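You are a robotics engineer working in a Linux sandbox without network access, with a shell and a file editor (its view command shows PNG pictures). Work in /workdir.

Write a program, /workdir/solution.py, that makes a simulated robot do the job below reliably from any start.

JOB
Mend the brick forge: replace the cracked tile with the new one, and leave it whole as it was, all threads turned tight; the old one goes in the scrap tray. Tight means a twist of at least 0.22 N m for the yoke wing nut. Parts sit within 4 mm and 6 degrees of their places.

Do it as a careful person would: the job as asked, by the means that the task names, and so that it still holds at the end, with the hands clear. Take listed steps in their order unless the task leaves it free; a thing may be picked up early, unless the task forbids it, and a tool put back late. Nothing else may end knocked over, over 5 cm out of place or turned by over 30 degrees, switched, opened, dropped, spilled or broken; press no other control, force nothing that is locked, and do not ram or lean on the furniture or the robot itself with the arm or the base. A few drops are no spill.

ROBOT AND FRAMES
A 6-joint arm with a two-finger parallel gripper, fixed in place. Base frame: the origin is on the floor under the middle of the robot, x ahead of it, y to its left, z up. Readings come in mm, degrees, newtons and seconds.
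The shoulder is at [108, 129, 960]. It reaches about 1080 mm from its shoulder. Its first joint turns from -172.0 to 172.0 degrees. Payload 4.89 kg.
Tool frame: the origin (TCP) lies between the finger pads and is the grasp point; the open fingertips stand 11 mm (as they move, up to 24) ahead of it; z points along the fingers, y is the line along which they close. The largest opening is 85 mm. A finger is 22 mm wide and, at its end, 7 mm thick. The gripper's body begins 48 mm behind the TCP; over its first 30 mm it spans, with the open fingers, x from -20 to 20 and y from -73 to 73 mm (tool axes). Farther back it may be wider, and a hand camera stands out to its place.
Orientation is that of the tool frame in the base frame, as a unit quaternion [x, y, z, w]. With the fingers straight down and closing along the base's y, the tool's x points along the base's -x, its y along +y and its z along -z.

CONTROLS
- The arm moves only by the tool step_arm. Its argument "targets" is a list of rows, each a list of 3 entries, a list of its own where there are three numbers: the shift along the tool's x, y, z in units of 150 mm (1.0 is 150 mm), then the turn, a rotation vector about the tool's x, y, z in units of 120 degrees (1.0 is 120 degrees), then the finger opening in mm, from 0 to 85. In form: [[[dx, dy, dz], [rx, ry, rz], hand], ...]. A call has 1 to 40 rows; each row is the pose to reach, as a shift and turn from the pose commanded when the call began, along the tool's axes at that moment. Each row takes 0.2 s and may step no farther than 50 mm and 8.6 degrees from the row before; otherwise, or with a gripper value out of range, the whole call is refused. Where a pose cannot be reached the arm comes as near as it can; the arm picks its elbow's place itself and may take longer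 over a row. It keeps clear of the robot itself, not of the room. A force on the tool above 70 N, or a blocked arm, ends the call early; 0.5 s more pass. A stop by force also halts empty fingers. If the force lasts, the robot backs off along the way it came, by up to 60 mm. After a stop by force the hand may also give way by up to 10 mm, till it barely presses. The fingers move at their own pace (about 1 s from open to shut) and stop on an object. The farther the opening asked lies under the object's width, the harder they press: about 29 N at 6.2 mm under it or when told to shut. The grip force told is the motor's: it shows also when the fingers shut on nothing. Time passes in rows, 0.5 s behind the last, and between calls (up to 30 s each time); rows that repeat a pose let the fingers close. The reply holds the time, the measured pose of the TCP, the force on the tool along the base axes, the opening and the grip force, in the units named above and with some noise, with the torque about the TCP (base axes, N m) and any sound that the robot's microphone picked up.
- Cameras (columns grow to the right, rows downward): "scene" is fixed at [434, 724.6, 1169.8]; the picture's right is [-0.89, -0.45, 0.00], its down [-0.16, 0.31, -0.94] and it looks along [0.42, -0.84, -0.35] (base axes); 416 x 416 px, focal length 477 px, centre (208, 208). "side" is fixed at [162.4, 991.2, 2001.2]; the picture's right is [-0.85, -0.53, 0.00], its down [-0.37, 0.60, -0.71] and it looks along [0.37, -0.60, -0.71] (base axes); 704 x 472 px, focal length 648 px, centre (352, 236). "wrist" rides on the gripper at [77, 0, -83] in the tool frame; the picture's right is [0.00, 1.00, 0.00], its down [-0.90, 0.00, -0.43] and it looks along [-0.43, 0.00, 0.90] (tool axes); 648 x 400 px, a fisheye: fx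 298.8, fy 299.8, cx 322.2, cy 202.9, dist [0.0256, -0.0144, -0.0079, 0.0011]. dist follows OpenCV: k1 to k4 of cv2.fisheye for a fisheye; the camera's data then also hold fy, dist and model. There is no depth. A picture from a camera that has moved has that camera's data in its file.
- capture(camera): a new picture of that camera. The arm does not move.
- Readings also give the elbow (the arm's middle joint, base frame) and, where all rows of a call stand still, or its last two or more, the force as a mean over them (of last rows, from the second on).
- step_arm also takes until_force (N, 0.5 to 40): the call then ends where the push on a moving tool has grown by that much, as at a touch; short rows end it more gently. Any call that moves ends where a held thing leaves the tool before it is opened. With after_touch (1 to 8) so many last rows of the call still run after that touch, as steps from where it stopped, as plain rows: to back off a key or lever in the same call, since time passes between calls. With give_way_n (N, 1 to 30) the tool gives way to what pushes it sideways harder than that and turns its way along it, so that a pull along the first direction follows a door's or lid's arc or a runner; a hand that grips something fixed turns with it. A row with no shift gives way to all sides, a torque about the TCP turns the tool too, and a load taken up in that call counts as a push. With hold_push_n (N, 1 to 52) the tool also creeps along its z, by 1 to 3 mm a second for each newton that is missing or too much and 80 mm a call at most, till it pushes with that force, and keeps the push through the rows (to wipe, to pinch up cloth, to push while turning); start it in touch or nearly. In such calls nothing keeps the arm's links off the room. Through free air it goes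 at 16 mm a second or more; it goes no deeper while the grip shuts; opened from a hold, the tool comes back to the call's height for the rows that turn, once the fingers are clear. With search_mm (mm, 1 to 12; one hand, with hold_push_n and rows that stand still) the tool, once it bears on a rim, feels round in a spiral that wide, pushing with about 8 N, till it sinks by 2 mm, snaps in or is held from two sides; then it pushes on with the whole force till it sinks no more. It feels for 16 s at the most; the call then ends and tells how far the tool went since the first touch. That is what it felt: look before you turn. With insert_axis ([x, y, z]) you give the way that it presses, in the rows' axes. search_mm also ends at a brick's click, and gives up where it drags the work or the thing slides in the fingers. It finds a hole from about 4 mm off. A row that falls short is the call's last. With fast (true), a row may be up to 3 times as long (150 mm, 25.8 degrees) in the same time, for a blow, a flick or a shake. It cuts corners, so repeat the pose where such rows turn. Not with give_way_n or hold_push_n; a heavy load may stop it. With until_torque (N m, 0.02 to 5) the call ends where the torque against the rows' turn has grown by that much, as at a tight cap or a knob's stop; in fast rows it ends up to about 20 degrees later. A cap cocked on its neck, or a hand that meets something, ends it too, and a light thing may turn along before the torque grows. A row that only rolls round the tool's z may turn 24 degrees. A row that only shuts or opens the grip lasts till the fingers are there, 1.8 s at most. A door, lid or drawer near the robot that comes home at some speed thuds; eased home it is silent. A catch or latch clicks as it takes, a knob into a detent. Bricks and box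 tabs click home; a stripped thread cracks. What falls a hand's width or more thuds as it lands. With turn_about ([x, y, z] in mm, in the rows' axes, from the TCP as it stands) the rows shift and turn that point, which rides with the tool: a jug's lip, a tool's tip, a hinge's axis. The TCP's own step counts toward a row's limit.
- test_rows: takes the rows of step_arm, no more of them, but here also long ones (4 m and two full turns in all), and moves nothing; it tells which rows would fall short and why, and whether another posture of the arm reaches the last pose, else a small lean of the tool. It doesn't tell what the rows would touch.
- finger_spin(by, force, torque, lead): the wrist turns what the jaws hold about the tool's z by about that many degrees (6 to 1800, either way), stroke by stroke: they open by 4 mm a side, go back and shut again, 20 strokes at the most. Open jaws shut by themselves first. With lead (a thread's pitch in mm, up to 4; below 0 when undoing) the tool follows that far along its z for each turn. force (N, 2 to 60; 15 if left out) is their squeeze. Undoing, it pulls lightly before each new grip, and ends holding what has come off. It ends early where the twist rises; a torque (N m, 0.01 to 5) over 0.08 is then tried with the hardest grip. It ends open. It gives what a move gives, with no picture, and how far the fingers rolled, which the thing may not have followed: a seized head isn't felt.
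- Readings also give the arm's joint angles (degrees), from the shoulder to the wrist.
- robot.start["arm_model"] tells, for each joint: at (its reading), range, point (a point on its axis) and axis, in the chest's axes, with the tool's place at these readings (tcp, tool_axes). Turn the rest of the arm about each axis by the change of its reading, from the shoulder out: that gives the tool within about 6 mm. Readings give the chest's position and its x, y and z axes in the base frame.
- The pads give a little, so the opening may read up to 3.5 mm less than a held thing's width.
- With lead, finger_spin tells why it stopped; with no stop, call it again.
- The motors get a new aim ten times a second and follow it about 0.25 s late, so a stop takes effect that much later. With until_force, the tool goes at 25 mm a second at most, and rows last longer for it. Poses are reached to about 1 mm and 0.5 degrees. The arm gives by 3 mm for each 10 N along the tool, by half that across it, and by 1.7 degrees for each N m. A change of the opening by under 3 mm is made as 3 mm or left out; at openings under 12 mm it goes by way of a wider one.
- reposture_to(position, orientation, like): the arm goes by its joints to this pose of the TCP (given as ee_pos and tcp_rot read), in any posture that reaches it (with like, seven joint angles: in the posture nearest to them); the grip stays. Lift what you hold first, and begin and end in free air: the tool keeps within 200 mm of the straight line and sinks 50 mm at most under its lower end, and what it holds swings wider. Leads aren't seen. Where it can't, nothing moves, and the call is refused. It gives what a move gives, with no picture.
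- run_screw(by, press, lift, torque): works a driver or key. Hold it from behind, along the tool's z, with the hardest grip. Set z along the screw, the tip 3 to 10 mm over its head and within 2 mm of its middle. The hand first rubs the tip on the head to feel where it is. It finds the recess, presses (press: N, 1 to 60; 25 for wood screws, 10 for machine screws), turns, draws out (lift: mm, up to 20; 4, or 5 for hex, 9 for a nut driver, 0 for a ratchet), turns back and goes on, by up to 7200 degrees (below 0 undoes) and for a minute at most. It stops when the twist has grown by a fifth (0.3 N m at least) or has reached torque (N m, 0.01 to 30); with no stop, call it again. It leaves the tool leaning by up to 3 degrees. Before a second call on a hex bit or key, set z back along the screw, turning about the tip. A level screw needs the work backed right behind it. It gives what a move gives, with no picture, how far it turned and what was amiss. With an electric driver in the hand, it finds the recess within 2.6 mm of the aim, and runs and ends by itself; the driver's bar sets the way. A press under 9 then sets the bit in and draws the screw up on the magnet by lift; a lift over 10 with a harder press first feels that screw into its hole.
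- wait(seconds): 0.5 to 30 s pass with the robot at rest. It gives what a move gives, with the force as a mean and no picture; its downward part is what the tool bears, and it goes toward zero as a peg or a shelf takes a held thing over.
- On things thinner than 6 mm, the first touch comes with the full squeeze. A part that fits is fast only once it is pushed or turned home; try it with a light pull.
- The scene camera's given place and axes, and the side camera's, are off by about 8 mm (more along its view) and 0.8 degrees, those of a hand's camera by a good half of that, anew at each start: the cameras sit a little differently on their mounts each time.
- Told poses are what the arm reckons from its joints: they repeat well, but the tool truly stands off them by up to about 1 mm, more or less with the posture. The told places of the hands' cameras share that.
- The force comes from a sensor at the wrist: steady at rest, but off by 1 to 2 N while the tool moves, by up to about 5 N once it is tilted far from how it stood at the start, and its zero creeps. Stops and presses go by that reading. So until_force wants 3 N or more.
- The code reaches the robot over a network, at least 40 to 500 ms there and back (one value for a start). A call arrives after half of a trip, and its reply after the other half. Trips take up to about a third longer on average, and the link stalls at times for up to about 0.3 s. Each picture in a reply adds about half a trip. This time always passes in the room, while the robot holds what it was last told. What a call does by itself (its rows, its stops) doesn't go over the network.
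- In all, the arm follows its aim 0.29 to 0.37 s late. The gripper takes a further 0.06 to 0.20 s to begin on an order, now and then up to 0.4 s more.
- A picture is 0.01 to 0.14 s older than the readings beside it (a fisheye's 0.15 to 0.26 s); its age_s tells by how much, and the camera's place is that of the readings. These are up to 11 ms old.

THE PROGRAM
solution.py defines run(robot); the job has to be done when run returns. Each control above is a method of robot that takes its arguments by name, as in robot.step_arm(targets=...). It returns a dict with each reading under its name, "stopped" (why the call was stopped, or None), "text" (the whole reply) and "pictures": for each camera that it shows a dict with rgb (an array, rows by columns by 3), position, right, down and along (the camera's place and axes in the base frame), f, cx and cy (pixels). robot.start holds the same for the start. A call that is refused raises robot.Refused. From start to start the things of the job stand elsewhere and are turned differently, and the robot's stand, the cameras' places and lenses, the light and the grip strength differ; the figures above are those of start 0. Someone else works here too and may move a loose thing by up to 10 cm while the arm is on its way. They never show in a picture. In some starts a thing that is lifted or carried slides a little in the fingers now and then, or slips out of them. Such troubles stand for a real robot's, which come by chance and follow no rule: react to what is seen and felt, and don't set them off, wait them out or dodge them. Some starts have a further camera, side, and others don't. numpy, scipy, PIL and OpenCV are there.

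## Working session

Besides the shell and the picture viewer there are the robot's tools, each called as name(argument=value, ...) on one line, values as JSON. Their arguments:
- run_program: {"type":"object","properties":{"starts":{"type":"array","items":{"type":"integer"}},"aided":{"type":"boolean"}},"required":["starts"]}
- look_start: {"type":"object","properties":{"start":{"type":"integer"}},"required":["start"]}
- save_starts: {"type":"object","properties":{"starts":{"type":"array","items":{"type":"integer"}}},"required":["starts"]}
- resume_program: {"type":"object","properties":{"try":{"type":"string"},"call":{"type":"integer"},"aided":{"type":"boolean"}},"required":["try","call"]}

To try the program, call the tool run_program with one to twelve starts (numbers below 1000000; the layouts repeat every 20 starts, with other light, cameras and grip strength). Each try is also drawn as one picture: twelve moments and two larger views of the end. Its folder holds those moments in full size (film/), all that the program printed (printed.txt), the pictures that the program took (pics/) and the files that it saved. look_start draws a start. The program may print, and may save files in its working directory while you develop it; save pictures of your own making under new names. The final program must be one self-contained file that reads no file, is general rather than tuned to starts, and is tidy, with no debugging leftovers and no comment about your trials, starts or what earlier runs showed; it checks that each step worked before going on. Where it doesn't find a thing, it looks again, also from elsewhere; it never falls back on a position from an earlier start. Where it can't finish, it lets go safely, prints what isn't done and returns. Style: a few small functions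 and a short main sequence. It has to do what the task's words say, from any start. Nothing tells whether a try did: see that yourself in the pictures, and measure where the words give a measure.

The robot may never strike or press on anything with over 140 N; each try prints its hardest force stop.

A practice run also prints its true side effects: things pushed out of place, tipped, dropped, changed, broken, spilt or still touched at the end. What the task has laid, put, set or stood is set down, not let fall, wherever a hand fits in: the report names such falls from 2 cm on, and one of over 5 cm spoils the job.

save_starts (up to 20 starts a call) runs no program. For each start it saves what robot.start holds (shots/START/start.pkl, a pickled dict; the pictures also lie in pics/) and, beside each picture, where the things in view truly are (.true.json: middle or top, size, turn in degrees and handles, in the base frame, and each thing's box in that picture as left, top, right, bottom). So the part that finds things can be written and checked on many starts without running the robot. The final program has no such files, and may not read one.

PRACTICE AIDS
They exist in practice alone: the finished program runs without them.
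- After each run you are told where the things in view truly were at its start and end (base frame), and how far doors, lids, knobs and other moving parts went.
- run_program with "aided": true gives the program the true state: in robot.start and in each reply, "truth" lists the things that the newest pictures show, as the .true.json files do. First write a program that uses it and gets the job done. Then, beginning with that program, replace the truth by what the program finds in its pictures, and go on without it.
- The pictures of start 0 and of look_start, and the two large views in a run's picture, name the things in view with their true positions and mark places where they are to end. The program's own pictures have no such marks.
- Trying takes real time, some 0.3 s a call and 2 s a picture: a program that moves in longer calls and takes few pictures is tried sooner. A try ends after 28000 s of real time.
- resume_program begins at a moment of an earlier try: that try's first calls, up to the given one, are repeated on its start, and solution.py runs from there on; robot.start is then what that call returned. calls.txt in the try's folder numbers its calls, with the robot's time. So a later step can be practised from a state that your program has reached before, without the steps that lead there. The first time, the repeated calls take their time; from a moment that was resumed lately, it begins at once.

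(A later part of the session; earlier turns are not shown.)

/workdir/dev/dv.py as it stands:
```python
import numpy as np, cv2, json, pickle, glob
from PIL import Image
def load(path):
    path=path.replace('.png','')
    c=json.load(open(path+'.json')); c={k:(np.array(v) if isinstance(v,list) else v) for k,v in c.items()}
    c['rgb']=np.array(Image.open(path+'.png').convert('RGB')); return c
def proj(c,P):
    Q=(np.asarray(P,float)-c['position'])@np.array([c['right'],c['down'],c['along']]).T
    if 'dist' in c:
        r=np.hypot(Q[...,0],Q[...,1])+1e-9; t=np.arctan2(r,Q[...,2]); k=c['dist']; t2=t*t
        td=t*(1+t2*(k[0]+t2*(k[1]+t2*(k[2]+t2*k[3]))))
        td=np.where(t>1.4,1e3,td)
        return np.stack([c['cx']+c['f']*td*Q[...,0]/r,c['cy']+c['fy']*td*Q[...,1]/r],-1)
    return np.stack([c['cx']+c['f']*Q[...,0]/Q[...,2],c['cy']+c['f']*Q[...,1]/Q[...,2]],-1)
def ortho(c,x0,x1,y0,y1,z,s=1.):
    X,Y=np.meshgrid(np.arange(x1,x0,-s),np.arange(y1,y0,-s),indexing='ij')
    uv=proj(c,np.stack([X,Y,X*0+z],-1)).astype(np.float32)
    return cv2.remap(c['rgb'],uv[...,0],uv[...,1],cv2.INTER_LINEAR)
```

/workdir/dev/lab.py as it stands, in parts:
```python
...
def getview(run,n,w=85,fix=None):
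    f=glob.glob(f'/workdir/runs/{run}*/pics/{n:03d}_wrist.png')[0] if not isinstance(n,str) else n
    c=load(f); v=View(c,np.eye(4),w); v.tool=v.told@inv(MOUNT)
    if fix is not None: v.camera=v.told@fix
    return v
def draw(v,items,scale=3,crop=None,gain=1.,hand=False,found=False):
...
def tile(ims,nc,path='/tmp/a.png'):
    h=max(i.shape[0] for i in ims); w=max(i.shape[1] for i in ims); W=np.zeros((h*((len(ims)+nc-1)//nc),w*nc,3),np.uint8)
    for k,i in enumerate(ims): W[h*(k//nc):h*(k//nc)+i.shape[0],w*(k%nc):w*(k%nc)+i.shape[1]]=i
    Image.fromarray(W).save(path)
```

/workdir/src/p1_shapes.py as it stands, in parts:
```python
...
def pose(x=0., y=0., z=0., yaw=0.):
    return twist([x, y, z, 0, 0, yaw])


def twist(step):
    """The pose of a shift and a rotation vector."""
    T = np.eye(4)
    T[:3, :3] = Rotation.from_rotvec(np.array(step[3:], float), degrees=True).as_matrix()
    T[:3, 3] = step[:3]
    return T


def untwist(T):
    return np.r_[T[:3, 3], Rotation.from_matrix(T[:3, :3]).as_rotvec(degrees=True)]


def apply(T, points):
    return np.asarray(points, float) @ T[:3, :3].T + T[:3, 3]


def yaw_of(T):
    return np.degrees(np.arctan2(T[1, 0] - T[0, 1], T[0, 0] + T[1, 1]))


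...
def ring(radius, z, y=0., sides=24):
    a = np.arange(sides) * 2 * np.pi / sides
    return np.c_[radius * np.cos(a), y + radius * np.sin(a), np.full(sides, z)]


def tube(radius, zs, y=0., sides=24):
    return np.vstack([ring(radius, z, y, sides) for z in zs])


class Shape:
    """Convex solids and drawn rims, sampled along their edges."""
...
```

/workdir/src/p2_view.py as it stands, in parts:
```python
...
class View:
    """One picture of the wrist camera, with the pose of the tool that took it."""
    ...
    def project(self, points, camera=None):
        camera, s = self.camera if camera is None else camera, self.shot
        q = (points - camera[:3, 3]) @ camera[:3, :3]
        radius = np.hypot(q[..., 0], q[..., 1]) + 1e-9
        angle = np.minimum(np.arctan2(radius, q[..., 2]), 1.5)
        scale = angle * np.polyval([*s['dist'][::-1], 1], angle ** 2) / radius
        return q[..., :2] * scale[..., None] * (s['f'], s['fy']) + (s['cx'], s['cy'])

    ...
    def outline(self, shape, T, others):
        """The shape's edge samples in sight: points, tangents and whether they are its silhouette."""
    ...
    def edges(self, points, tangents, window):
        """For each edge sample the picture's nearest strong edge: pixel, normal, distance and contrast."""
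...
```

View /tmp/a.png

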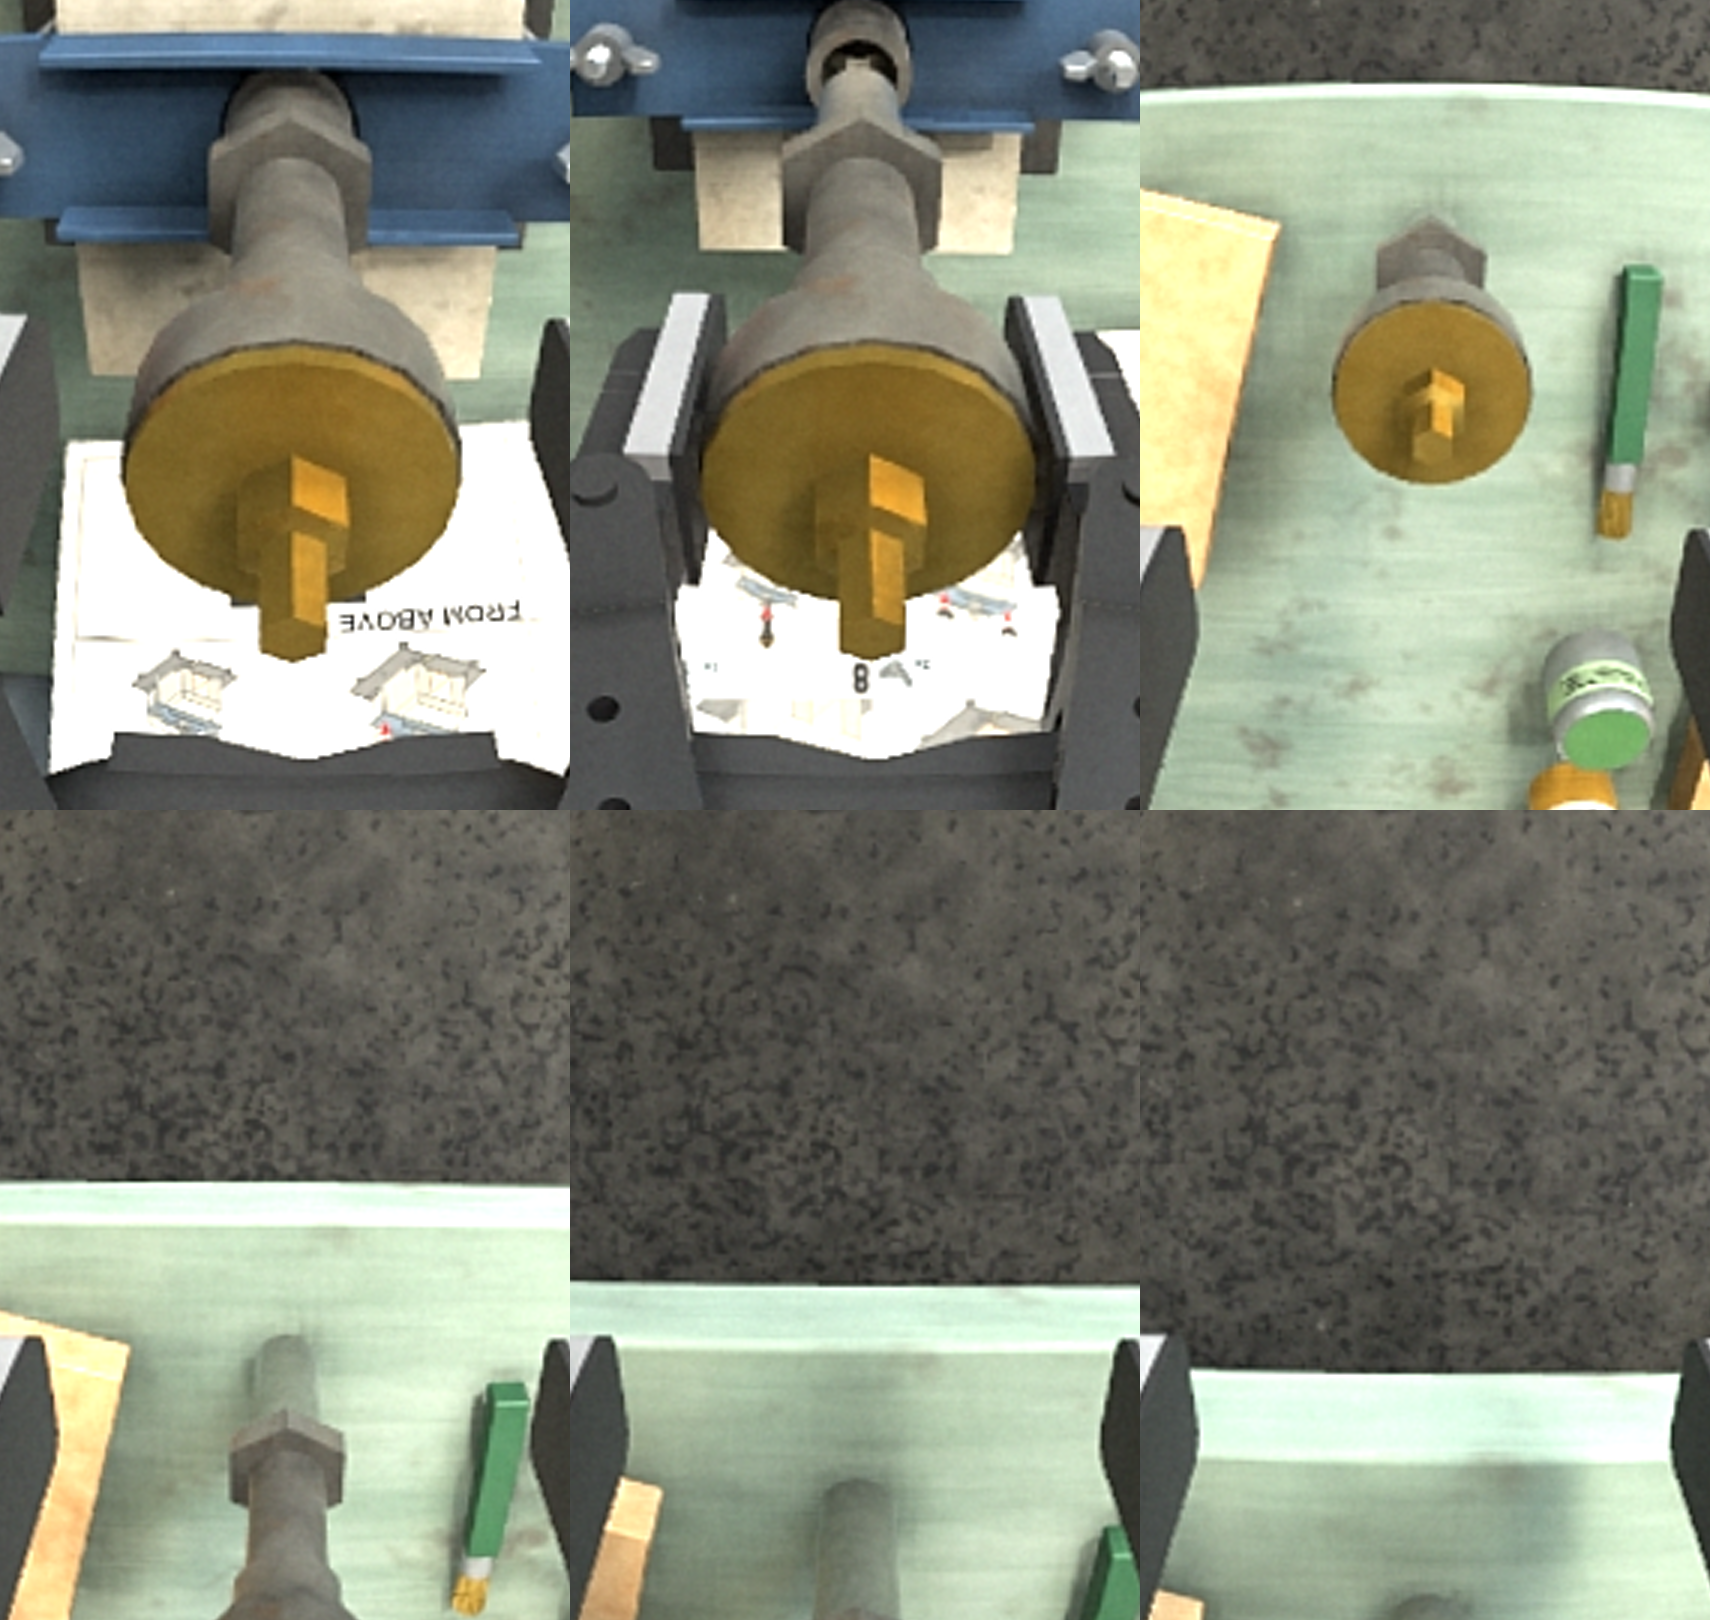

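View /tmp/b.png

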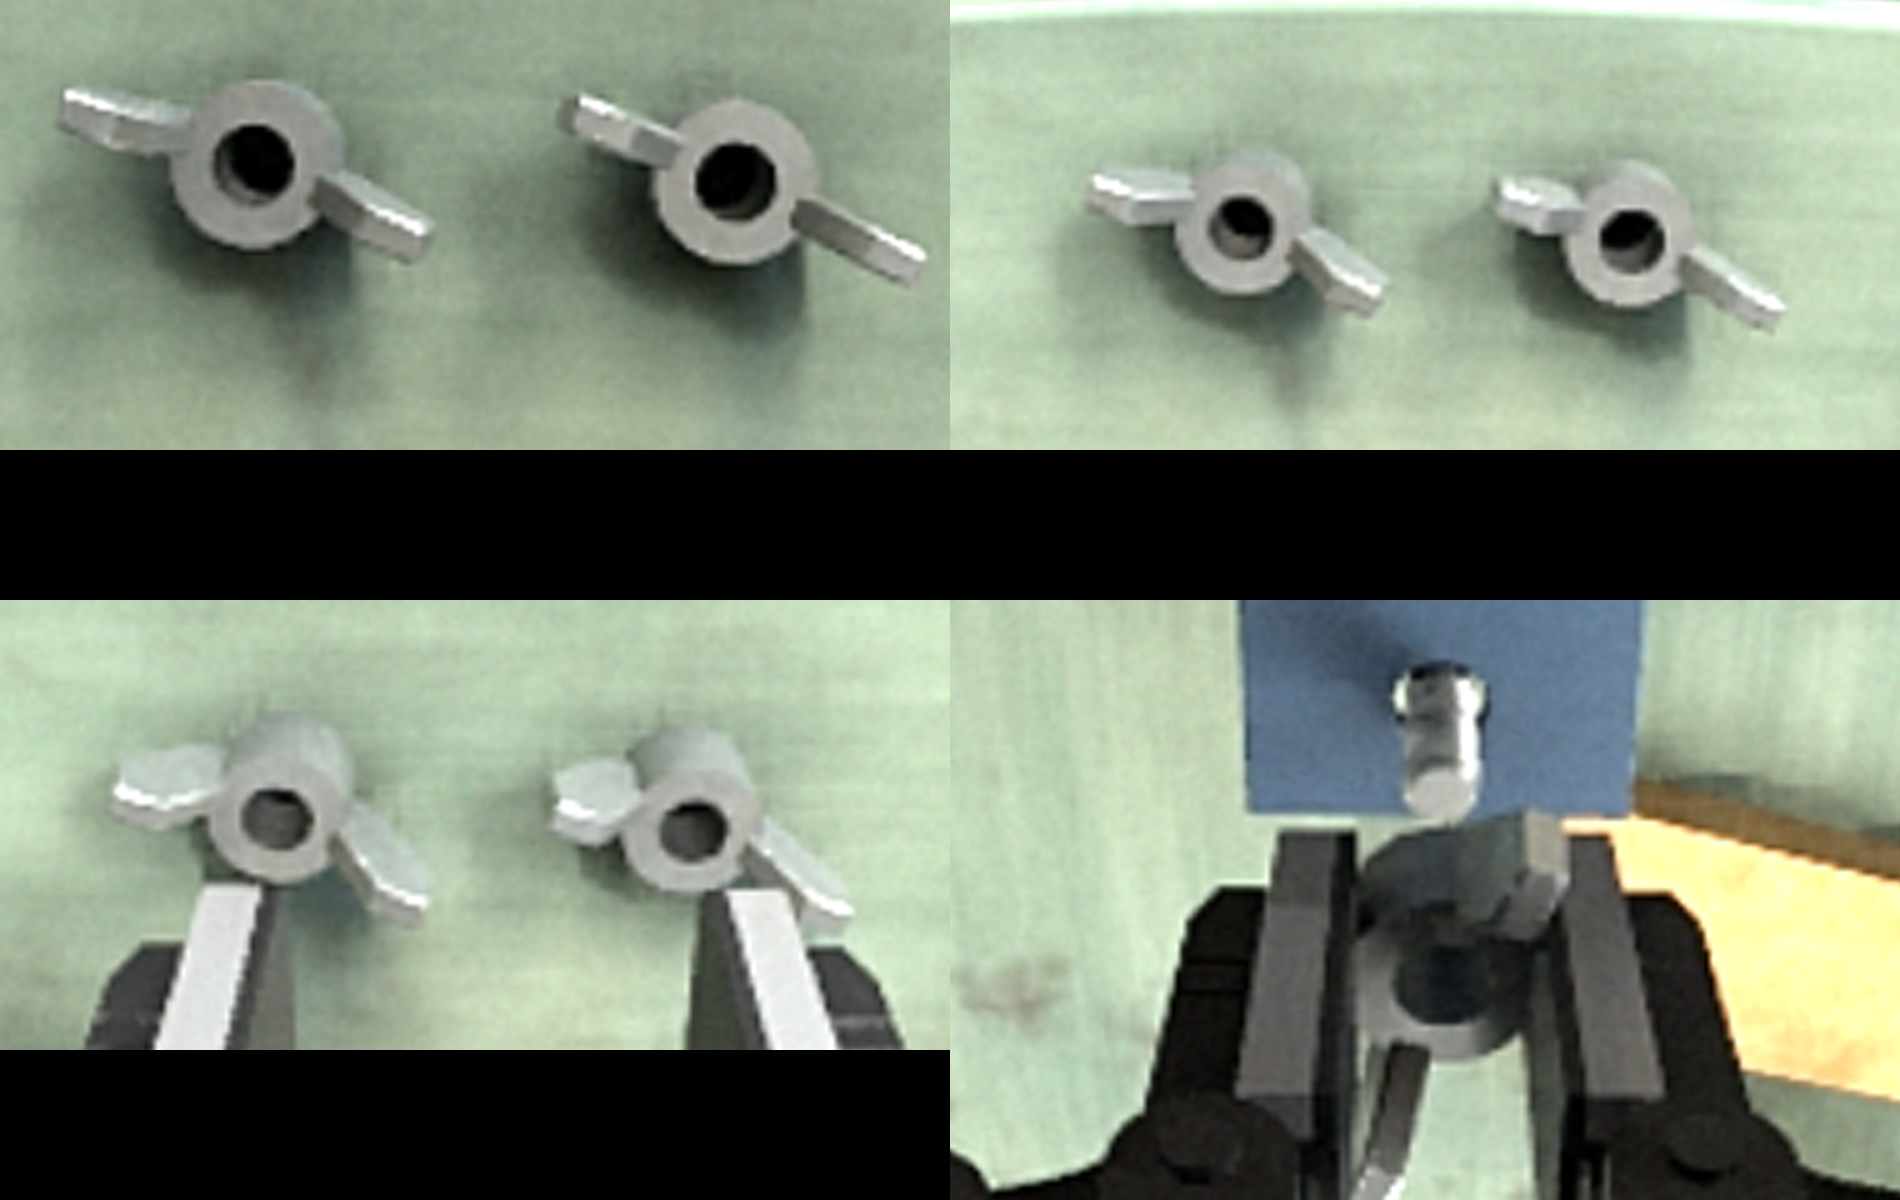

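```bash
cd /workdir/src; cat >> p2_view.py <<'E'
E
cd /workdir/dev; cat > dims.py <<'E'
from lab import *
D=dict(pu=90,pv=95,pt=26,pb=20,sf=-125,sb=-84,sv=45,sz=41,rod=4,rodv=80,rodz=156,
 yu=20,yv=95,yz=5,ri=20,ro=23,rv=55,rz=18,yh=5,yc=17,
 ru=75,rw=55,rh=24,so=15,si=12,sh=60,
 wl=75,ww=16,wh=80,ws=10,wz=20.5,bu=14,bv=22.5,bh=59,tu=75,tv=29,th=20,
 bt=11,bc0=52,bc1=60,bcr=17,bf0=105,bf1=126,bf2=141,bhr=21,bd=20,bdz=143,
 nr=8.5,nh=12,nb=4.1,wt=1.75,w0=7,w0b=3,w1=14,w1b=8,w2=20,w2b=15,w2t=20,w3=17,w3t=22,w4=12,w4t=19,
 au=100,av=55,ah=30,ai=3)
def shapes(d):
    g=type('g',(),d)
    S={}
    S['frame']=Shape([box((-g.pu,g.pu),(-g.pv,g.pv),(g.pb,g.pt)),box((g.sf,g.sb),(-g.sv,g.sv),(g.sz-4,g.sz))]+[tube(g.rod,(g.pt,g.rodz),y,12) for y in (-g.rodv,g.rodv)])
    S['yoke']=Shape([box((-g.yu,g.yu),(-g.yv,g.yv),(0,g.yz))]+[box((s*g.ri,s*g.ro),(-g.rv,g.rv),(0,g.rz)) for s in (-1,1)],[ring(g.yh,g.yz,y,12) for y in (-80,80)]+[ring(g.yc,g.yz)])
    S['roof']=Shape([box((-g.ru,g.ru),(-g.rw,g.rw),(0,g.rh)),tube(g.so,(g.rh,g.sh))],[ring(g.si,g.sh)])
    S['wall']=Shape([box((-g.wl,g.wl),(-g.ww,g.ww),(g.wz,g.wh)),box((-g.wl,g.wl),(-g.ws,g.ww),(0,g.wz))])
    S['back']=Shape([box((-g.bu,g.bu),(-g.bv,g.bv),(0,g.bh))])
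    S['tile']=Shape([box((-g.tu,g.tu),(-g.tv,g.tv),(0,g.th))])
    S['burner']=Shape([tube(g.bt,(0,g.bf0)),tube(g.bcr,(g.bc0,g.bc1),0,6),np.vstack([ring(g.bt,g.bf0),tube(g.bhr,(g.bf1,g.bf2))]),tube(g.bd,(g.bf2,g.bdz)),tube(3.5,(g.bdz,162),0,6)])
    wing=np.array([[x,y,z] for x in (-g.wt,g.wt) for y,z in [(g.w0,g.w0b),(g.w1,g.w1b),(g.w2,g.w2b),(g.w2,g.w2t),(g.w3,g.w3t),(g.w4,g.w4t),(g.w0,g.nh)]])
    S['nut']=Shape([tube(g.nr,(0,g.nh)),wing,wing*(1,-1,1)],[ring(g.nb,g.nh,0,16)],spacing=1.5)
    S['tray']=Shape([box((-g.au,g.au),(-g.av,g.av),(0,g.ah))])
    return S
SEAT=dict(frame=pose(),tile=pose(0,0,26),wallL=pose(0,39,26),wallR=pose(0,-39,26,180),back=pose(60.5,0,46),roof=pose(0,0,106),yoke=pose(0,0,130),nutL=pose(0,80,135),nutR=pose(0,-80,135),burner=pose(0,0,114))
def kind(n): return n.rstrip('LR2')
def assembly(S,F,names): return [(S[kind(n)],F@SEAT[n]) for n in names]
def solve(views,scene,n,sigma,windows=(4,3,2,1.5,1,1),verbose=False,q0=None):
    """scene(q) -> (list per view of list of (shape,T)), fix"""
    q=np.zeros(n) if q0 is None else q0.copy(); sigma=np.array(sigma,float)
    for w in windows:
        items,fix=scene(q); obs=[]
        for vi,v in enumerate(views):
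            v.camera=v.told@fix
            for i,(s,T) in enumerate(items[vi]):
                p,t,sil=v.outline(s,T,[o for j,o in enumerate(items[vi]) if j!=i])
                if len(p)<3: continue
                px,nm,sh,c=v.edges(p,t,w)
                wt=np.minimum(c/1.2,1)/np.sqrt(1+(sh/(.5*w))**2)
                obs.append((vi,i,apply(inv(T),p),px,nm,wt,sh,c))
        def res(q):
            items,fix=scene(q)
            return np.concatenate([wt*((views[vi].project(apply(items[vi][i][1],p),views[vi].told@fix)-px)*nm).sum(1) for vi,i,p,px,nm,wt,_,_ in obs]+[q/sigma])
        r=res(q); J=np.array([(res(q+1e-3*e)-r)/1e-3 for e in np.eye(n)]).T
        q=q-np.linalg.lstsq(J,r,rcond=None)[0]
        sh=np.concatenate([o[6] for o in obs]); c=np.concatenate([o[7] for o in obs])
        if verbose: print(w,len(sh),np.median(np.abs(sh[c>1])).round(3),q.round(2))
    return q,np.median(np.abs(sh[c>1])),obs
E
cat > t1.py <<'E'
from dims import *
np.set_printoptions(precision=2,suppress=True,linewidth=200)
S=shapes(D)
views=[getview('003',n) for n in (3,6,8,11,14)]
names=['frame','wallL','wallR','roof','yoke','nutL','nutR','burner']
def scene(q):
    F=pose(760.3+q[0],86+q[1],740,q[2]); it=assembly(S,F,names)
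    return [it]*len(views),twist(q[3:9])
q,m,obs=solve(views,scene,9,[9,9,5,5,5,5,1,1,1],(8,8,6,4,3,2,1.5,1,1,1),True)
it,fix=scene(q)
tile([draw(v,it[0],3,True,1.3) for v in views[:4]],2)
pickle.dump(fix,open('fix15.pkl','wb'))
E
python3 t1.py
```

```text
8 4521 4.861 [-0.03 -0.33 -0.02 -0.34  0.38  0.4  -0.37 -0.25 -0.28]
8 4493 3.225 [-0.02 -0.18 -0.01 -1.34  1.62 -0.18 -0.53 -0.2  -0.52]
6 4452 1.882 [ 0.03 -0.05 -0.14 -1.96  2.52 -1.31 -0.63 -0.17 -0.54]
4 4459 1.042 [ 0.12 -0.02 -0.23 -2.14  3.08 -2.15 -0.68 -0.18 -0.52]
3 4464 0.698 [ 0.2  -0.04 -0.26 -2.25  3.44 -2.64 -0.69 -0.17 -0.5 ]
2 4468 0.536 [ 0.25 -0.1  -0.27 -2.31  3.54 -2.88 -0.71 -0.17 -0.48]
1.5 4469 0.479 [ 0.29 -0.14 -0.25 -2.34  3.58 -3.   -0.73 -0.17 -0.48]
1 4470 0.435 [ 0.32 -0.17 -0.23 -2.37  3.56 -3.06 -0.75 -0.17 -0.48]
1 4470 0.432 [ 0.34 -0.19 -0.23 -2.37  3.58 -3.09 -0.75 -0.17 -0.48]
1 4471 0.428 [ 0.36 -0.22 -0.22 -2.38  3.63 -3.1  -0.75 -0.17 -0.48]
```

View /tmp/a.png

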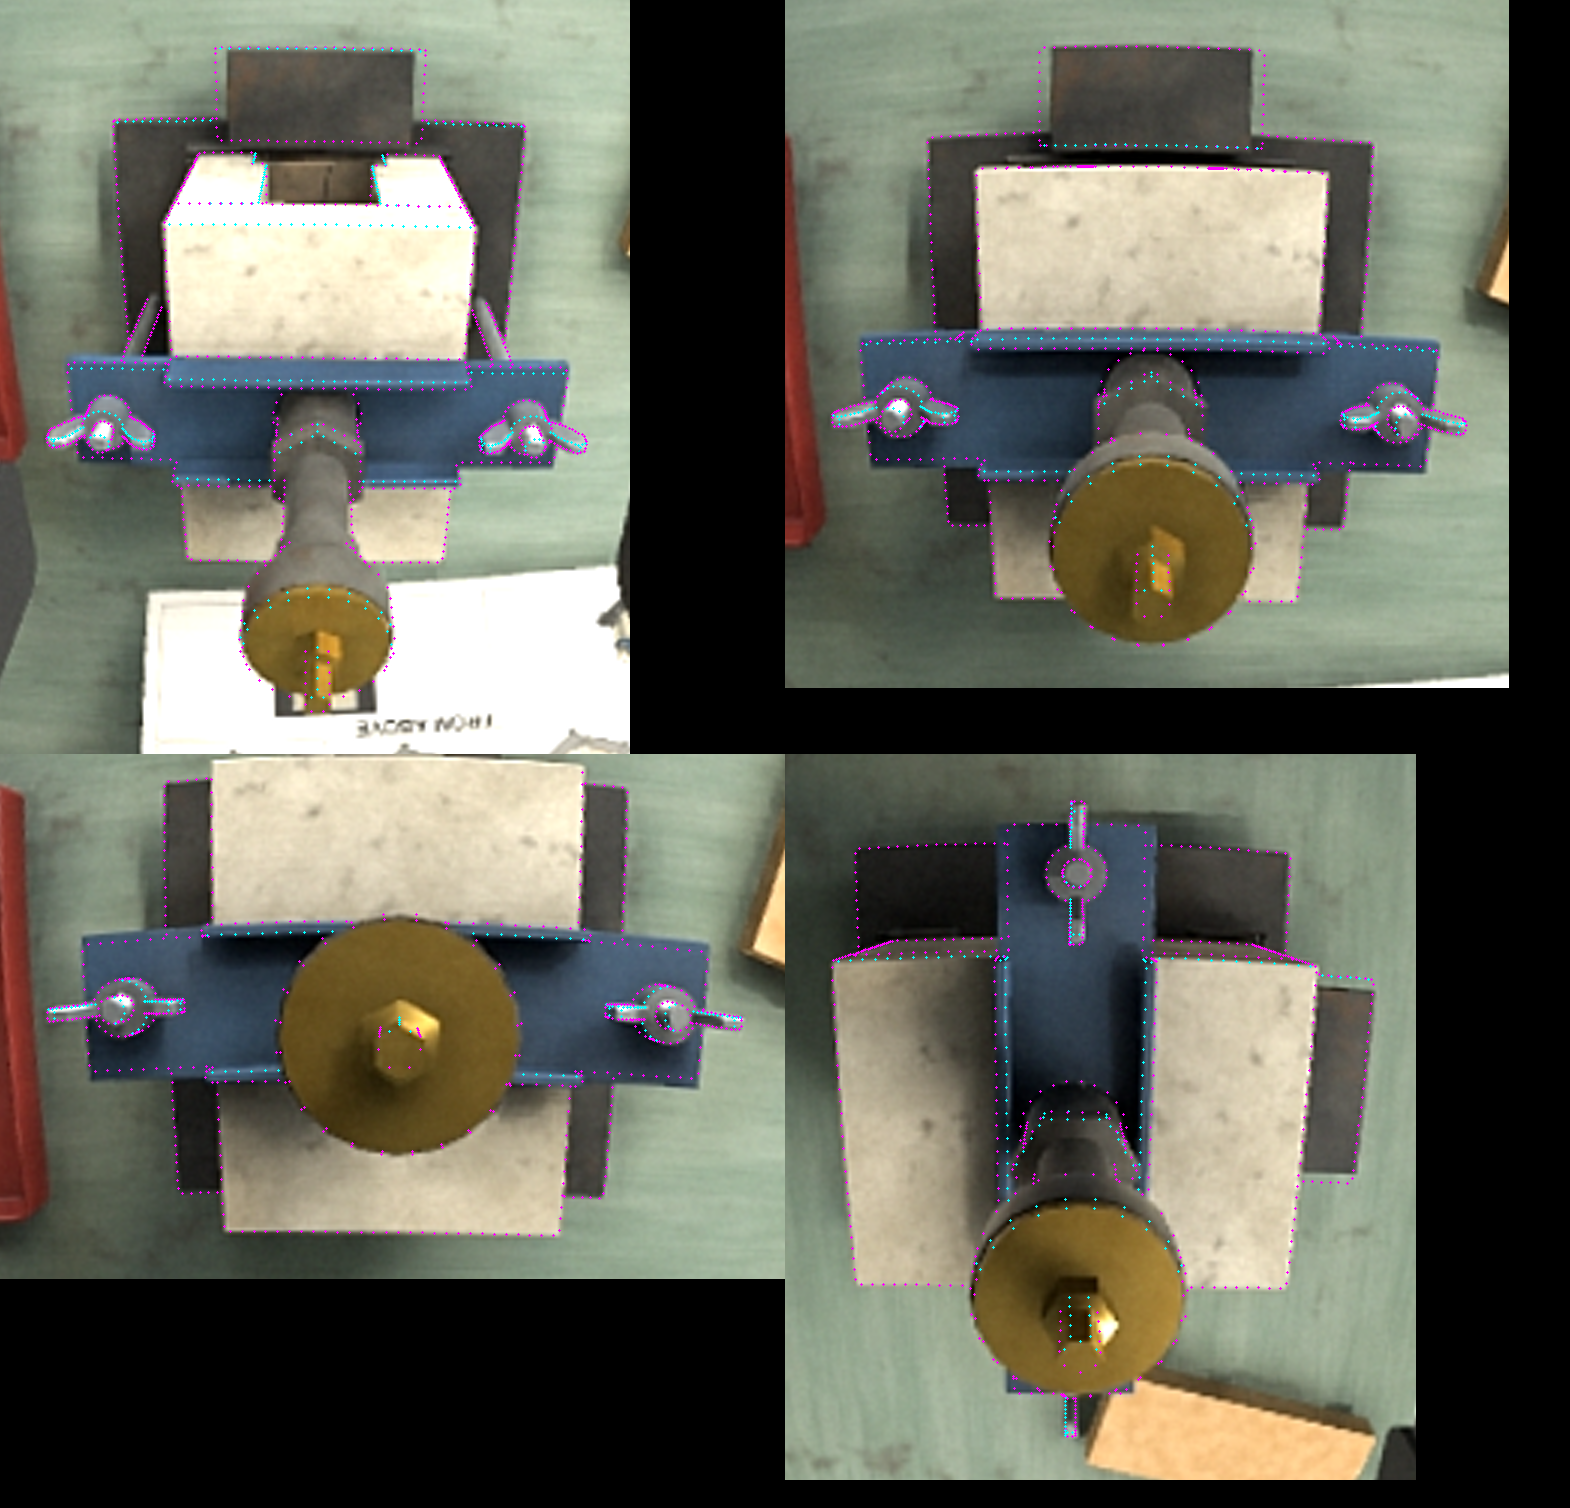

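```bash
cd /workdir/dev; cat > t2.py <<'E'
from dims import *
np.set_printoptions(precision=2,suppress=True,linewidth=200)
D.update(sv=40,yu=23,ri=20,ro=23)
S=shapes(D); fix=pickle.load(open('fix15.pkl','rb'))
full=['frame','wallL','wallR','roof','yoke','nutL','nutR','burner']
nob=full[:-1]; yk=full[:5]; rf=full[:4]; wl=['frame','wallL','wallR','back','tile']; w1=['frame','wallR','tile']
data=[('003',n,85,full) for n in (3,6,8,11,14)]+[('003',n,70,nob) for n in (44,46,48,51,53,55,59)]+[('006',234,40,yk),('006',236,40,yk)]+[('006',n,60,rf) for n in (257,259,261)]+[('006',n,50,wl) for n in (280,282,285,287)]+[('006',n,46,w1) for n in (318,320)]+[('006',n,50,['frame','tile']) for n in (335,337,339)]+[('006',n,70,['frame']) for n in (354,356,359,361,363,365,367,369)]
views=[getview(r,n,w) for r,n,w,_ in data]
def scene(q):
    Fs={'003':pose(760.3+q[0],86+q[1],740,q[2]),'006':pose(760.3+q[9],86+q[10],740,q[11])}
    return [assembly(S,Fs[d[0]],d[3]) for d in data],fix@twist(q[3:9])
q,m,obs=solve(views,scene,12,[9,9,5,5,5,5,1,1,1,9,9,5],(4,3,2,1.5,1,1),True)
it,fix2=scene(q); print(untwist(fix2)); pickle.dump(fix2,open('fix15b.pkl','wb'))
Fs=[]
for v,d,i in zip(views,data,it):
    F0=i[0][1]
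    sc=lambda q:([assembly(S,F0@pose(q[0],q[1],q[3],q[2]),d[3])],fix2)
    qq,m,_=solve([v],sc,4,[9,9,5,5],(2,1.5,1,1)); print(d[0],d[1],qq,m.round(2),round(yaw_of(v.tool@DOWN)),v.tool[:3,3]); Fs.append(F0@pose(qq[0],qq[1],qq[3],qq[2]))
def score(S,k):
    tot=0
    for v,d,F in zip(views,data,Fs):
        items=assembly(S,F,d[3])
        for i,n in enumerate(d[3]):
            if kind(n)!=k: continue
            p,t,sil=v.outline(*items[i],[o for j,o in enumerate(items) if j!=i])
            if len(p)<3: continue
            px,nm,sh,c=v.edges(p,t,1); tot+=(np.minimum(c/1.5,1)*(np.exp(-.5*(sh/.6)**2)-.3)-0).sum()
    return tot
pickle.dump((data,Fs),open('data15.pkl','wb'))
E
python3 t2.py
```

```text
4 19889 0.856 [ 0.23 -0.15 -0.16  0.13 -0.37  0.05 -0.04 -0.02  0.06  0.33 -0.11 -0.17]
3 19961 0.521 [ 0.35 -0.22 -0.23  0.15 -0.67  0.13 -0.1  -0.03  0.08  0.41 -0.15 -0.2 ]
2 20072 0.458 [ 0.41 -0.28 -0.25  0.14 -0.84  0.16 -0.13 -0.03  0.08  0.43 -0.19 -0.2 ]
1.5 20073 0.431 [ 0.44 -0.32 -0.26  0.14 -0.91  0.18 -0.15 -0.03  0.07  0.43 -0.21 -0.2 ]
1 20071 0.41 [ 0.45 -0.33 -0.26  0.14 -0.94  0.17 -0.16 -0.03  0.07  0.43 -0.22 -0.19]
1 20162 0.407 [ 0.46 -0.34 -0.26  0.14 -0.96  0.17 -0.17 -0.03  0.06  0.43 -0.22 -0.18]
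[-2.24  2.67 -2.92 -0.92 -0.2  -0.41]
003 3 [ 0.4   0.06 -0.12 -0.77] 0.38 0 [ 660.5    86.02 1079.91]
003 6 [-0.15 -0.06  0.02 -0.1 ] 0.34 0 [ 760.18   85.74 1070.29]
003 8 [ 0.02  0.34 -0.04 -0.41] 0.32 0 [ 820.49   86.21 1060.5 ]
003 11 [-0.25  0.31  0.04 -0.2 ] 0.44 90 [ 761.76   85.26 1060.34]
003 14 [ 0.01  0.04 -0.03 -0.19] 0.42 -90 [ 761.26   86.38 1060.19]
003 44 [0.66 0.02 0.04 0.1 ] 0.3 0 [700.85  85.47 959.66]
003 46 [ 0.04 -0.11  0.01  0.21] 0.36 0 [800.34  85.38 949.65]
003 48 [-0.2   0.09  0.03 -0.12] 0.39 0 [836.63  85.38 949.04]
003 51 [-0.07 -0.06 -0.   -0.1 ] 0.4 0 [810.28 165.53 929.38]
003 53 [-0.06 -0.04  0.01  0.42] 0.36 0 [761.08 165.47 929.39]
003 55 [ 0.53 -0.18 -0.05  0.16] 0.38 0 [720.48 165.17 920.19]
003 59 [-0.05 -0.04  0.03  0.81] 0.42 0 [759.97 165.63 898.78]
006 234 [ 0.02  0.18 -0.01 -0.13] 0.38 0 [800.87  86.68 949.39]
006 236 [ 0.08  0.15 -0.    0.08] 0.39 90 [762.32  86.37 950.25]
006 257 [ 0.16 -0.23  0.02  0.22] 0.23 90 [760.42  85.75 960.35]
006 259 [-0.14 -0.15  0.03 -0.31] 0.26 0 [799.31  85.84 950.25]
006 261 [ 0.26 -0.16 -0.08  0.11] 0.31 0 [719.4   85.89 949.91]
006 280 [-0.12  0.03 -0.04 -0.02] 0.32 90 [759.84  86.37 960.99]
006 282 [ 0.12  0.34  0.01 -0.63] 0.26 0 [819.4   86.93 950.34]
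006 285 [-0.39  0.07 -0.08 -0.27] 0.29 0 [759.09  86.28 950.19]
006 287 [-0.23 -0.05  0.05 -0.56] 0.27 0 [878.88  85.9  930.39]
006 318 [-0.16  0.04  0.04 -0.58] 0.23 90 [760.33  85.18 960.29]
006 320 [-0.15 -0.15 -0.06 -0.33] 0.3 -90 [759.37  86.66 960.25]
006 335 [ 0.21  0.05  0.01 -0.48] 0.46 90 [761.42  85.41 930.11]
006 337 [-0.   -0.06 -0.04 -0.28] 0.3 -90 [760.53  86.66 930.34]
006 339 [ 0.   -0.    0.03 -0.69] 0.2 0 [820.38  85.84 930.8 ]
006 354 [ 0.14 -0.09 -0.07 -0.37] 0.42 90 [760.77  85.21 930.62]
006 356 [ 0.18  0.08 -0.01 -0.3 ] 0.3 -90 [759.92  86.48 930.63]
006 359 [ 0.04 -0.11  0.05 -0.71] 0.24 0 [819.99  84.81 930.63]
006 361 [ 0.02 -0.01  0.01 -0.53] 0.29 0 [759.9   84.88 930.74]
006 363 [ 0.41 -0.19  0.02 -0.11] 0.31 0 [759.91  85.   850.54]
006 365 [ 0.06 -0.04 -0.   -0.64] 0.19 0 [759.88  85.04 810.72]
006 367 [ 0.05  0.07  0.02 -0.3 ] 0.26 0 [819.21  85.52 810.65]
006 369 [ 0.27 -0.02  0.02 -0.32] 0.17 0 [879.72  85.52 810.46]
```

```bash
cd /workdir/dev; cat > t3.py <<'E'
from dims import *
np.set_printoptions(precision=2,suppress=True,linewidth=200)
D.update(sv=40,yu=23,ri=20,ro=23)
S=shapes(D); fix=pickle.load(open('fix15b.pkl','rb')); data,Fs=pickle.load(open('data15.pkl','rb'))
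views=[getview(r,n,w,fix) for r,n,w,_ in data]
scenes=[(v,[(kind(n),F@SEAT[n]) for n in d[3]]) for v,d,F in zip(views,data,Fs)]
def extra(run,n,w,k,T,sig=(5,5,3,5),win=(6,4,3,2,1,1),others=()):
    v=getview(run,n,w,fix)
    sc=lambda q:([[(S[k],T@pose(*q))]],fix)
    q,m,_=solve([v],sc,4,sig,win); print(run,n,k,q,m.round(2)); scenes.append((v,[(k,T@pose(*q))]))
def back(run,n,px,z):
    v=getview(run,n,85,fix)
    from scipy.optimize import least_squares
    return least_squares(lambda p:v.project(np.r_[p,z])-px,[700,100]).x
for n,px in [(230,(281,93)),(230,(377,96)),(226,(288,136)),(226,(366,138)),(228,(285,214)),(228,(368,216))]:
    p=back('006',n,px,752); extra('006',n,40,'nut',pose(*p,740,-20),(3,3,.01,20),(3,3,2,2,1,1))
p=back('003',33,(327,191),883)
for n in (33,35,37): extra('003',n,70,'burner',pose(*p,740,0),(3,3,.01,5),(4,3,2,2,1,1))
p=back('006',252,(326,92),745)
for n in (250,252,254): extra('006',n,62,'yoke',pose(*p,740,0),(3,3,.01,5),(4,3,2,2,1,1))
pickle.dump([(v.shot,v.tool,v.camera,it) for v,it in scenes],open('scenes15.pkl','wb'))
def score(S,k):
    tot=0;cnt=0
    for v,its in scenes:
        items=[(S[a],T) for a,T in its]
        for i,(a,T) in enumerate(its):
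            if a!=k: continue
            p,t,sil=v.outline(*items[i],[o for j,o in enumerate(items) if j!=i])
            if len(p)<3: continue
            px,nm,sh,c=v.edges(p,t,1); tot+=(np.minimum(c/1.5,1)*(np.exp(-.5*(sh/.7)**2))).sum(); cnt+=len(p)
    return tot/cnt
groups=dict(frame='pt pb sf sb sv sz rod rodz pu pv',yoke='yu yv yz ri ro rv rz yh yc',roof='so si sh',wall='ws wz',back='bu bv bh',burner='bt bc0 bc1 bcr bf0 bf1 bf2 bhr bd bdz',nut='nr nh nb wt w0b w1 w1b w2 w2b w2t w3 w4 w4t')
import sys
for k in sys.argv[1:]:
    for d in groups[k].split():
        steps=np.array([-4,-2,-1,-.5,0,.5,1,2,4]) if d not in ('rod','nb','wt','yh','ri','ro','bd','bhr','yz','bdz','bf2','nr','w2t','w2','yu') else np.array([-1,-.5,-.25,0,.25,.5,1])
        sc=[]
        for s in steps:
            try: sc.append(score(shapes({**D,d:D[d]+s}),k))
            except Exception as e: sc.append(0)
        sc=np.array(sc); b=sc.argmax(); print(k,d,D[d],'->',D[d]+steps[b],(sc*100).round(1),flush=True); D[d]+=steps[b]
E
(python3 t3.py frame roof wall back > /tmp/o1 2>&1 &); time python3 t3.py yoke burner nut; sleep 20; tail -n +13 /tmp/o1
```

```text
006 230 nut [ 0.12 -0.59  0.   -1.25] 0.39
006 230 nut [ 0.2  -0.04  0.   -2.97] 0.3
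006 226 nut [-0.14 -0.29 -0.   -0.88] 0.35
006 226 nut [ 0.23  0.09  0.   -2.43] 0.38
006 228 nut [-0.11 -0.34  0.   -1.05] 0.62
006 228 nut [-0.04  0.27  0.   -2.75] 0.43
003 33 burner [ 1.01 -0.2  -0.   -1.05] 0.45
003 35 burner [ 1.19 -0.12 -0.   -0.2 ] 0.95
003 37 burner [ 2.86 -0.74  0.   -2.  ] 1.1
006 250 yoke [-1.17 -0.21 -0.   -0.05] 0.46
006 252 yoke [-1.12 -0.28  0.   -0.07] 0.46
006 254 yoke [-1.02 -0.14 -0.   -0.18] 0.49
yoke yu 23 -> 23.0 [59.6 66.4 70.4 72.1 68.  61.4 51.8]
yoke yv 95 -> 95.0 [65.4 64.7 66.2 68.7 72.1 71.2 67.8 64.6 64.1]
yoke yz 5 -> 5.25 [67.1 70.2 71.3 72.1 72.1 71.7 69.9]
yoke ri 20 -> 20.0 [65.7 70.3 71.9 72.1 70.6 67.7 62. ]
yoke ro 23 -> 22.5 [67.3 72.9 71.8 72.1 68.9 62.9 57.3]
yoke rv 55 -> 55.0 [69.5 69.8 70.9 72.2 72.9 72.  70.8 69.9 68.1]
yoke rz 18 -> 18.0 [59.8 65.8 68.1 70.6 72.9 72.3 70.1 66.  61.1]
yoke yh 5 -> 5.5 [72.  72.2 72.5 72.9 73.2 73.3 72.6]
yoke yc 17 -> 16.5 [73.5 72.8 73.3 73.5 73.3 72.1 71.4 71.3 71.7]
burner bt 11 -> 10.0 [45.2 47.1 49.9 49.5 47.4 45.4 44.8 45.1 47.4]
burner bc0 52 -> 51.0 [49.4 50.2 50.4 50.3 49.9 49.5 49.3 49.1 49.8]
burner bc1 60 -> 60.5 [48.3 48.8 49.4 49.8 50.4 50.4 50.1 49.2 47.9]
burner bcr 17 -> 18.0 [45.8 44.6 46.  48.1 50.4 52.5 52.6 47.4 44.7]
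burner bf0 105 -> 104.5 [52.5 52.5 52.6 52.6 52.6 52.4 52.2 52.1 51.7]
burner bf1 126 -> 124.0 [51.5 53.  52.9 52.9 52.6 52.2 52.  50.8 49.9]
burner bf2 141 -> 140.5 [53.8 53.9 53.4 53.  52.5 52.  50.9]
burner bhr 21 -> 20.75 [47.8 52.6 54.3 53.9 50.6 46.8 42. ]
burner bd 20 -> 20.0 [49.7 52.4 53.8 54.3 54.  53.3 50.1]
burner bdz 143 -> 142.0 [56.7 56.  55.1 54.3 53.6 52.8 51.7]
nut nr 8.5 -> 8.5 [47.6 55.1 60.3 63.2 62.4 55.5 43.5]
nut nh 12 -> 12.0 [52.  56.1 59.5 62.  63.2 62.6 61.2 58.1 55.1]
nut nb 4.1 -> 4.1 [61.1 61.7 62.5 63.2 63.1 61.9 59.1]
nut wt 1.75 -> 2.0 [52.  56.7 59.4 63.2 63.6 61.8 50.6]
nut w0b 3 -> 1.0 [64.1 64.2 63.9 63.7 63.6 63.4 63.3 63.1 62.7]
nut w1 14 -> 14.5 [63.9 63.9 63.9 63.9 64.2 64.3 64.  62.6 59.2]
nut w1b 8 -> 8.0 [59.8 61.8 63.6 64.2 64.3 64.1 63.9 63.9 63.9]
nut w2 20 -> 19.0 [67.  66.6 65.3 64.3 63.3 62.4 60.6]
nut w2b 15 -> 15.0 [64.5 66.3 66.9 67.  67.  66.8 66.6 66.2 65. ]
nut w2t 20 -> 21.0 [66.7 66.7 66.8 67.  67.  67.1 67.3]
nut w3 17 -> 13.0 [70.4 67.9 67.3 67.3 67.3 67.3 67.9 69.4 64.7]
nut w4 12 -> 11.5 [66.4 68.8 70.3 70.4 70.4 70.4 70.4 70.4 70.4]
nut w4t 19 -> 15.0 [70.4 70.4 70.4 70.4 70.4 70.4 70.1 69.6 65.8]
frame pt 26 -> 26.0 [53.5 61.9 67.3 69.7 70.3 68.3 64.6 57.3 49. ]
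frame pb 20 -> 19.5 [70.1 70.3 70.3 70.3 70.3 70.3 70.3 70.2 70. ]
frame sf -125 -> -125.0 [68.2 70.  70.1 70.3 70.3 69.7 68.8 68.  68. ]
frame sb -84 -> -82.0 [67.8 68.1 69.9 70.2 70.3 70.2 70.1 71.9 70.2]
frame sv 40 -> 40.0 [69.  69.6 70.7 71.5 71.9 71.8 71.3 70.5 68.6]
frame sz 41 -> 45.0 [69.3 70.6 71.2 71.5 71.9 72.4 73.  74.8 76.8]
frame rod 4 -> 4.0 [63.2 70.9 76.1 76.8 71.9 64.8 56.9]
frame rodz 156 -> 155.5 [75.7 76.3 77.  77.  76.8 76.3 75.7 75.4 74.4]
frame pu 90 -> 90.0 [66.4 68.2 73.7 76.1 77.  74.1 70.1 65.9 65.6]
frame pv 95 -> 95.0 [58.5 57.9 65.9 73.6 77.  71.3 63.  56.3 56.9]
roof so 15 -> 15.0 [67.3 58.4 58.7 62.3 69.7 65.1 59.4 59.5 58.2]
roof si 12 -> 11.0 [70.9 70.2 78.  72.5 69.7 69.8 70.  70.1 70.3]
roof sh 60 -> 60.0 [66.4 68.  71.9 75.4 78.  77.1 74.1 69.6 67.2]
wall ws 10 -> 9.0 [79.1 79.5 79.8 79.7 79.4 79.1 79.2 79.3 79. ]
wall wz 20.5 -> 21.5 [79.2 79.4 79.5 79.5 79.8 80.2 80.4 80.3 78.3]
back bu 14 -> 14.0 [29.  43.3 56.4 64.2 64.9 51.6 36.  25.1 30. ]
back bv 22.5 -> 22.0 [42.5 47.3 70.6 78.1 64.9 60.  69.7 70.6 69.1]
back bh 59 -> 58.0 [63.8 74.9 81.4 81.4 78.1 73.7 69.5 65.4 64.4]
real	0m20.745s
user	0m20.345s
sys	0m0.295s
```

```bash
cd /workdir/dev; cat >> dims.py <<'E'
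D.update(sv=40,yu=23,ri=20,ro=23,sb=-82,sz=46,yh=5.5,yc=16.5,si=11,ws=9,wz=21.5,bv=22,bh=58,bt=10,bc0=52,bc1=60,bcr=18.3,bf0=104,bf1=124,bf2=140,bhr=21,bdz=142,wt=2,w0b=1,w1=14.5,w1b=7,w2=19.5,w2b=15,w2t=20,w3=17,w3t=22,w4=12,w4t=18)
E
python3 - <<'E'
from dims import *
S=shapes(D); fix=pickle.load(open('fix15b.pkl','rb')); sc=pickle.load(open('scenes15.pkl','rb'))
def V(i):
    sh,tool,cam,it=sc[i]; v=View(sh,tool,70); v.camera=cam; return v,[(S[a],T) for a,T in it]
rails=Shape([box((s*76,s*79),(-59,59),(26,34)) for s in (-1,1)]+[box((s*50,s*76),(t*56,t*59),(26,38)) for s in (-1,1) for t in (-1,1)],spacing=3)
ims=[]
for i,b in [(31,(160,20,320,140)),(33,(330,60,490,180)),(26,(360,60,520,180))]:
    v,it=V(i); ims.append(draw(v,it+[(rails,it[0][1])],4,b,3))
for i,b in [(41,(240,180,400,300)),(34,(240,50,400,170)),(38,(240,160,400,280))]:
    v,it=V(i); ims.append(draw(v,it,4,b,1.6))
tile(ims,3)
E
```

```text
(no output)
```

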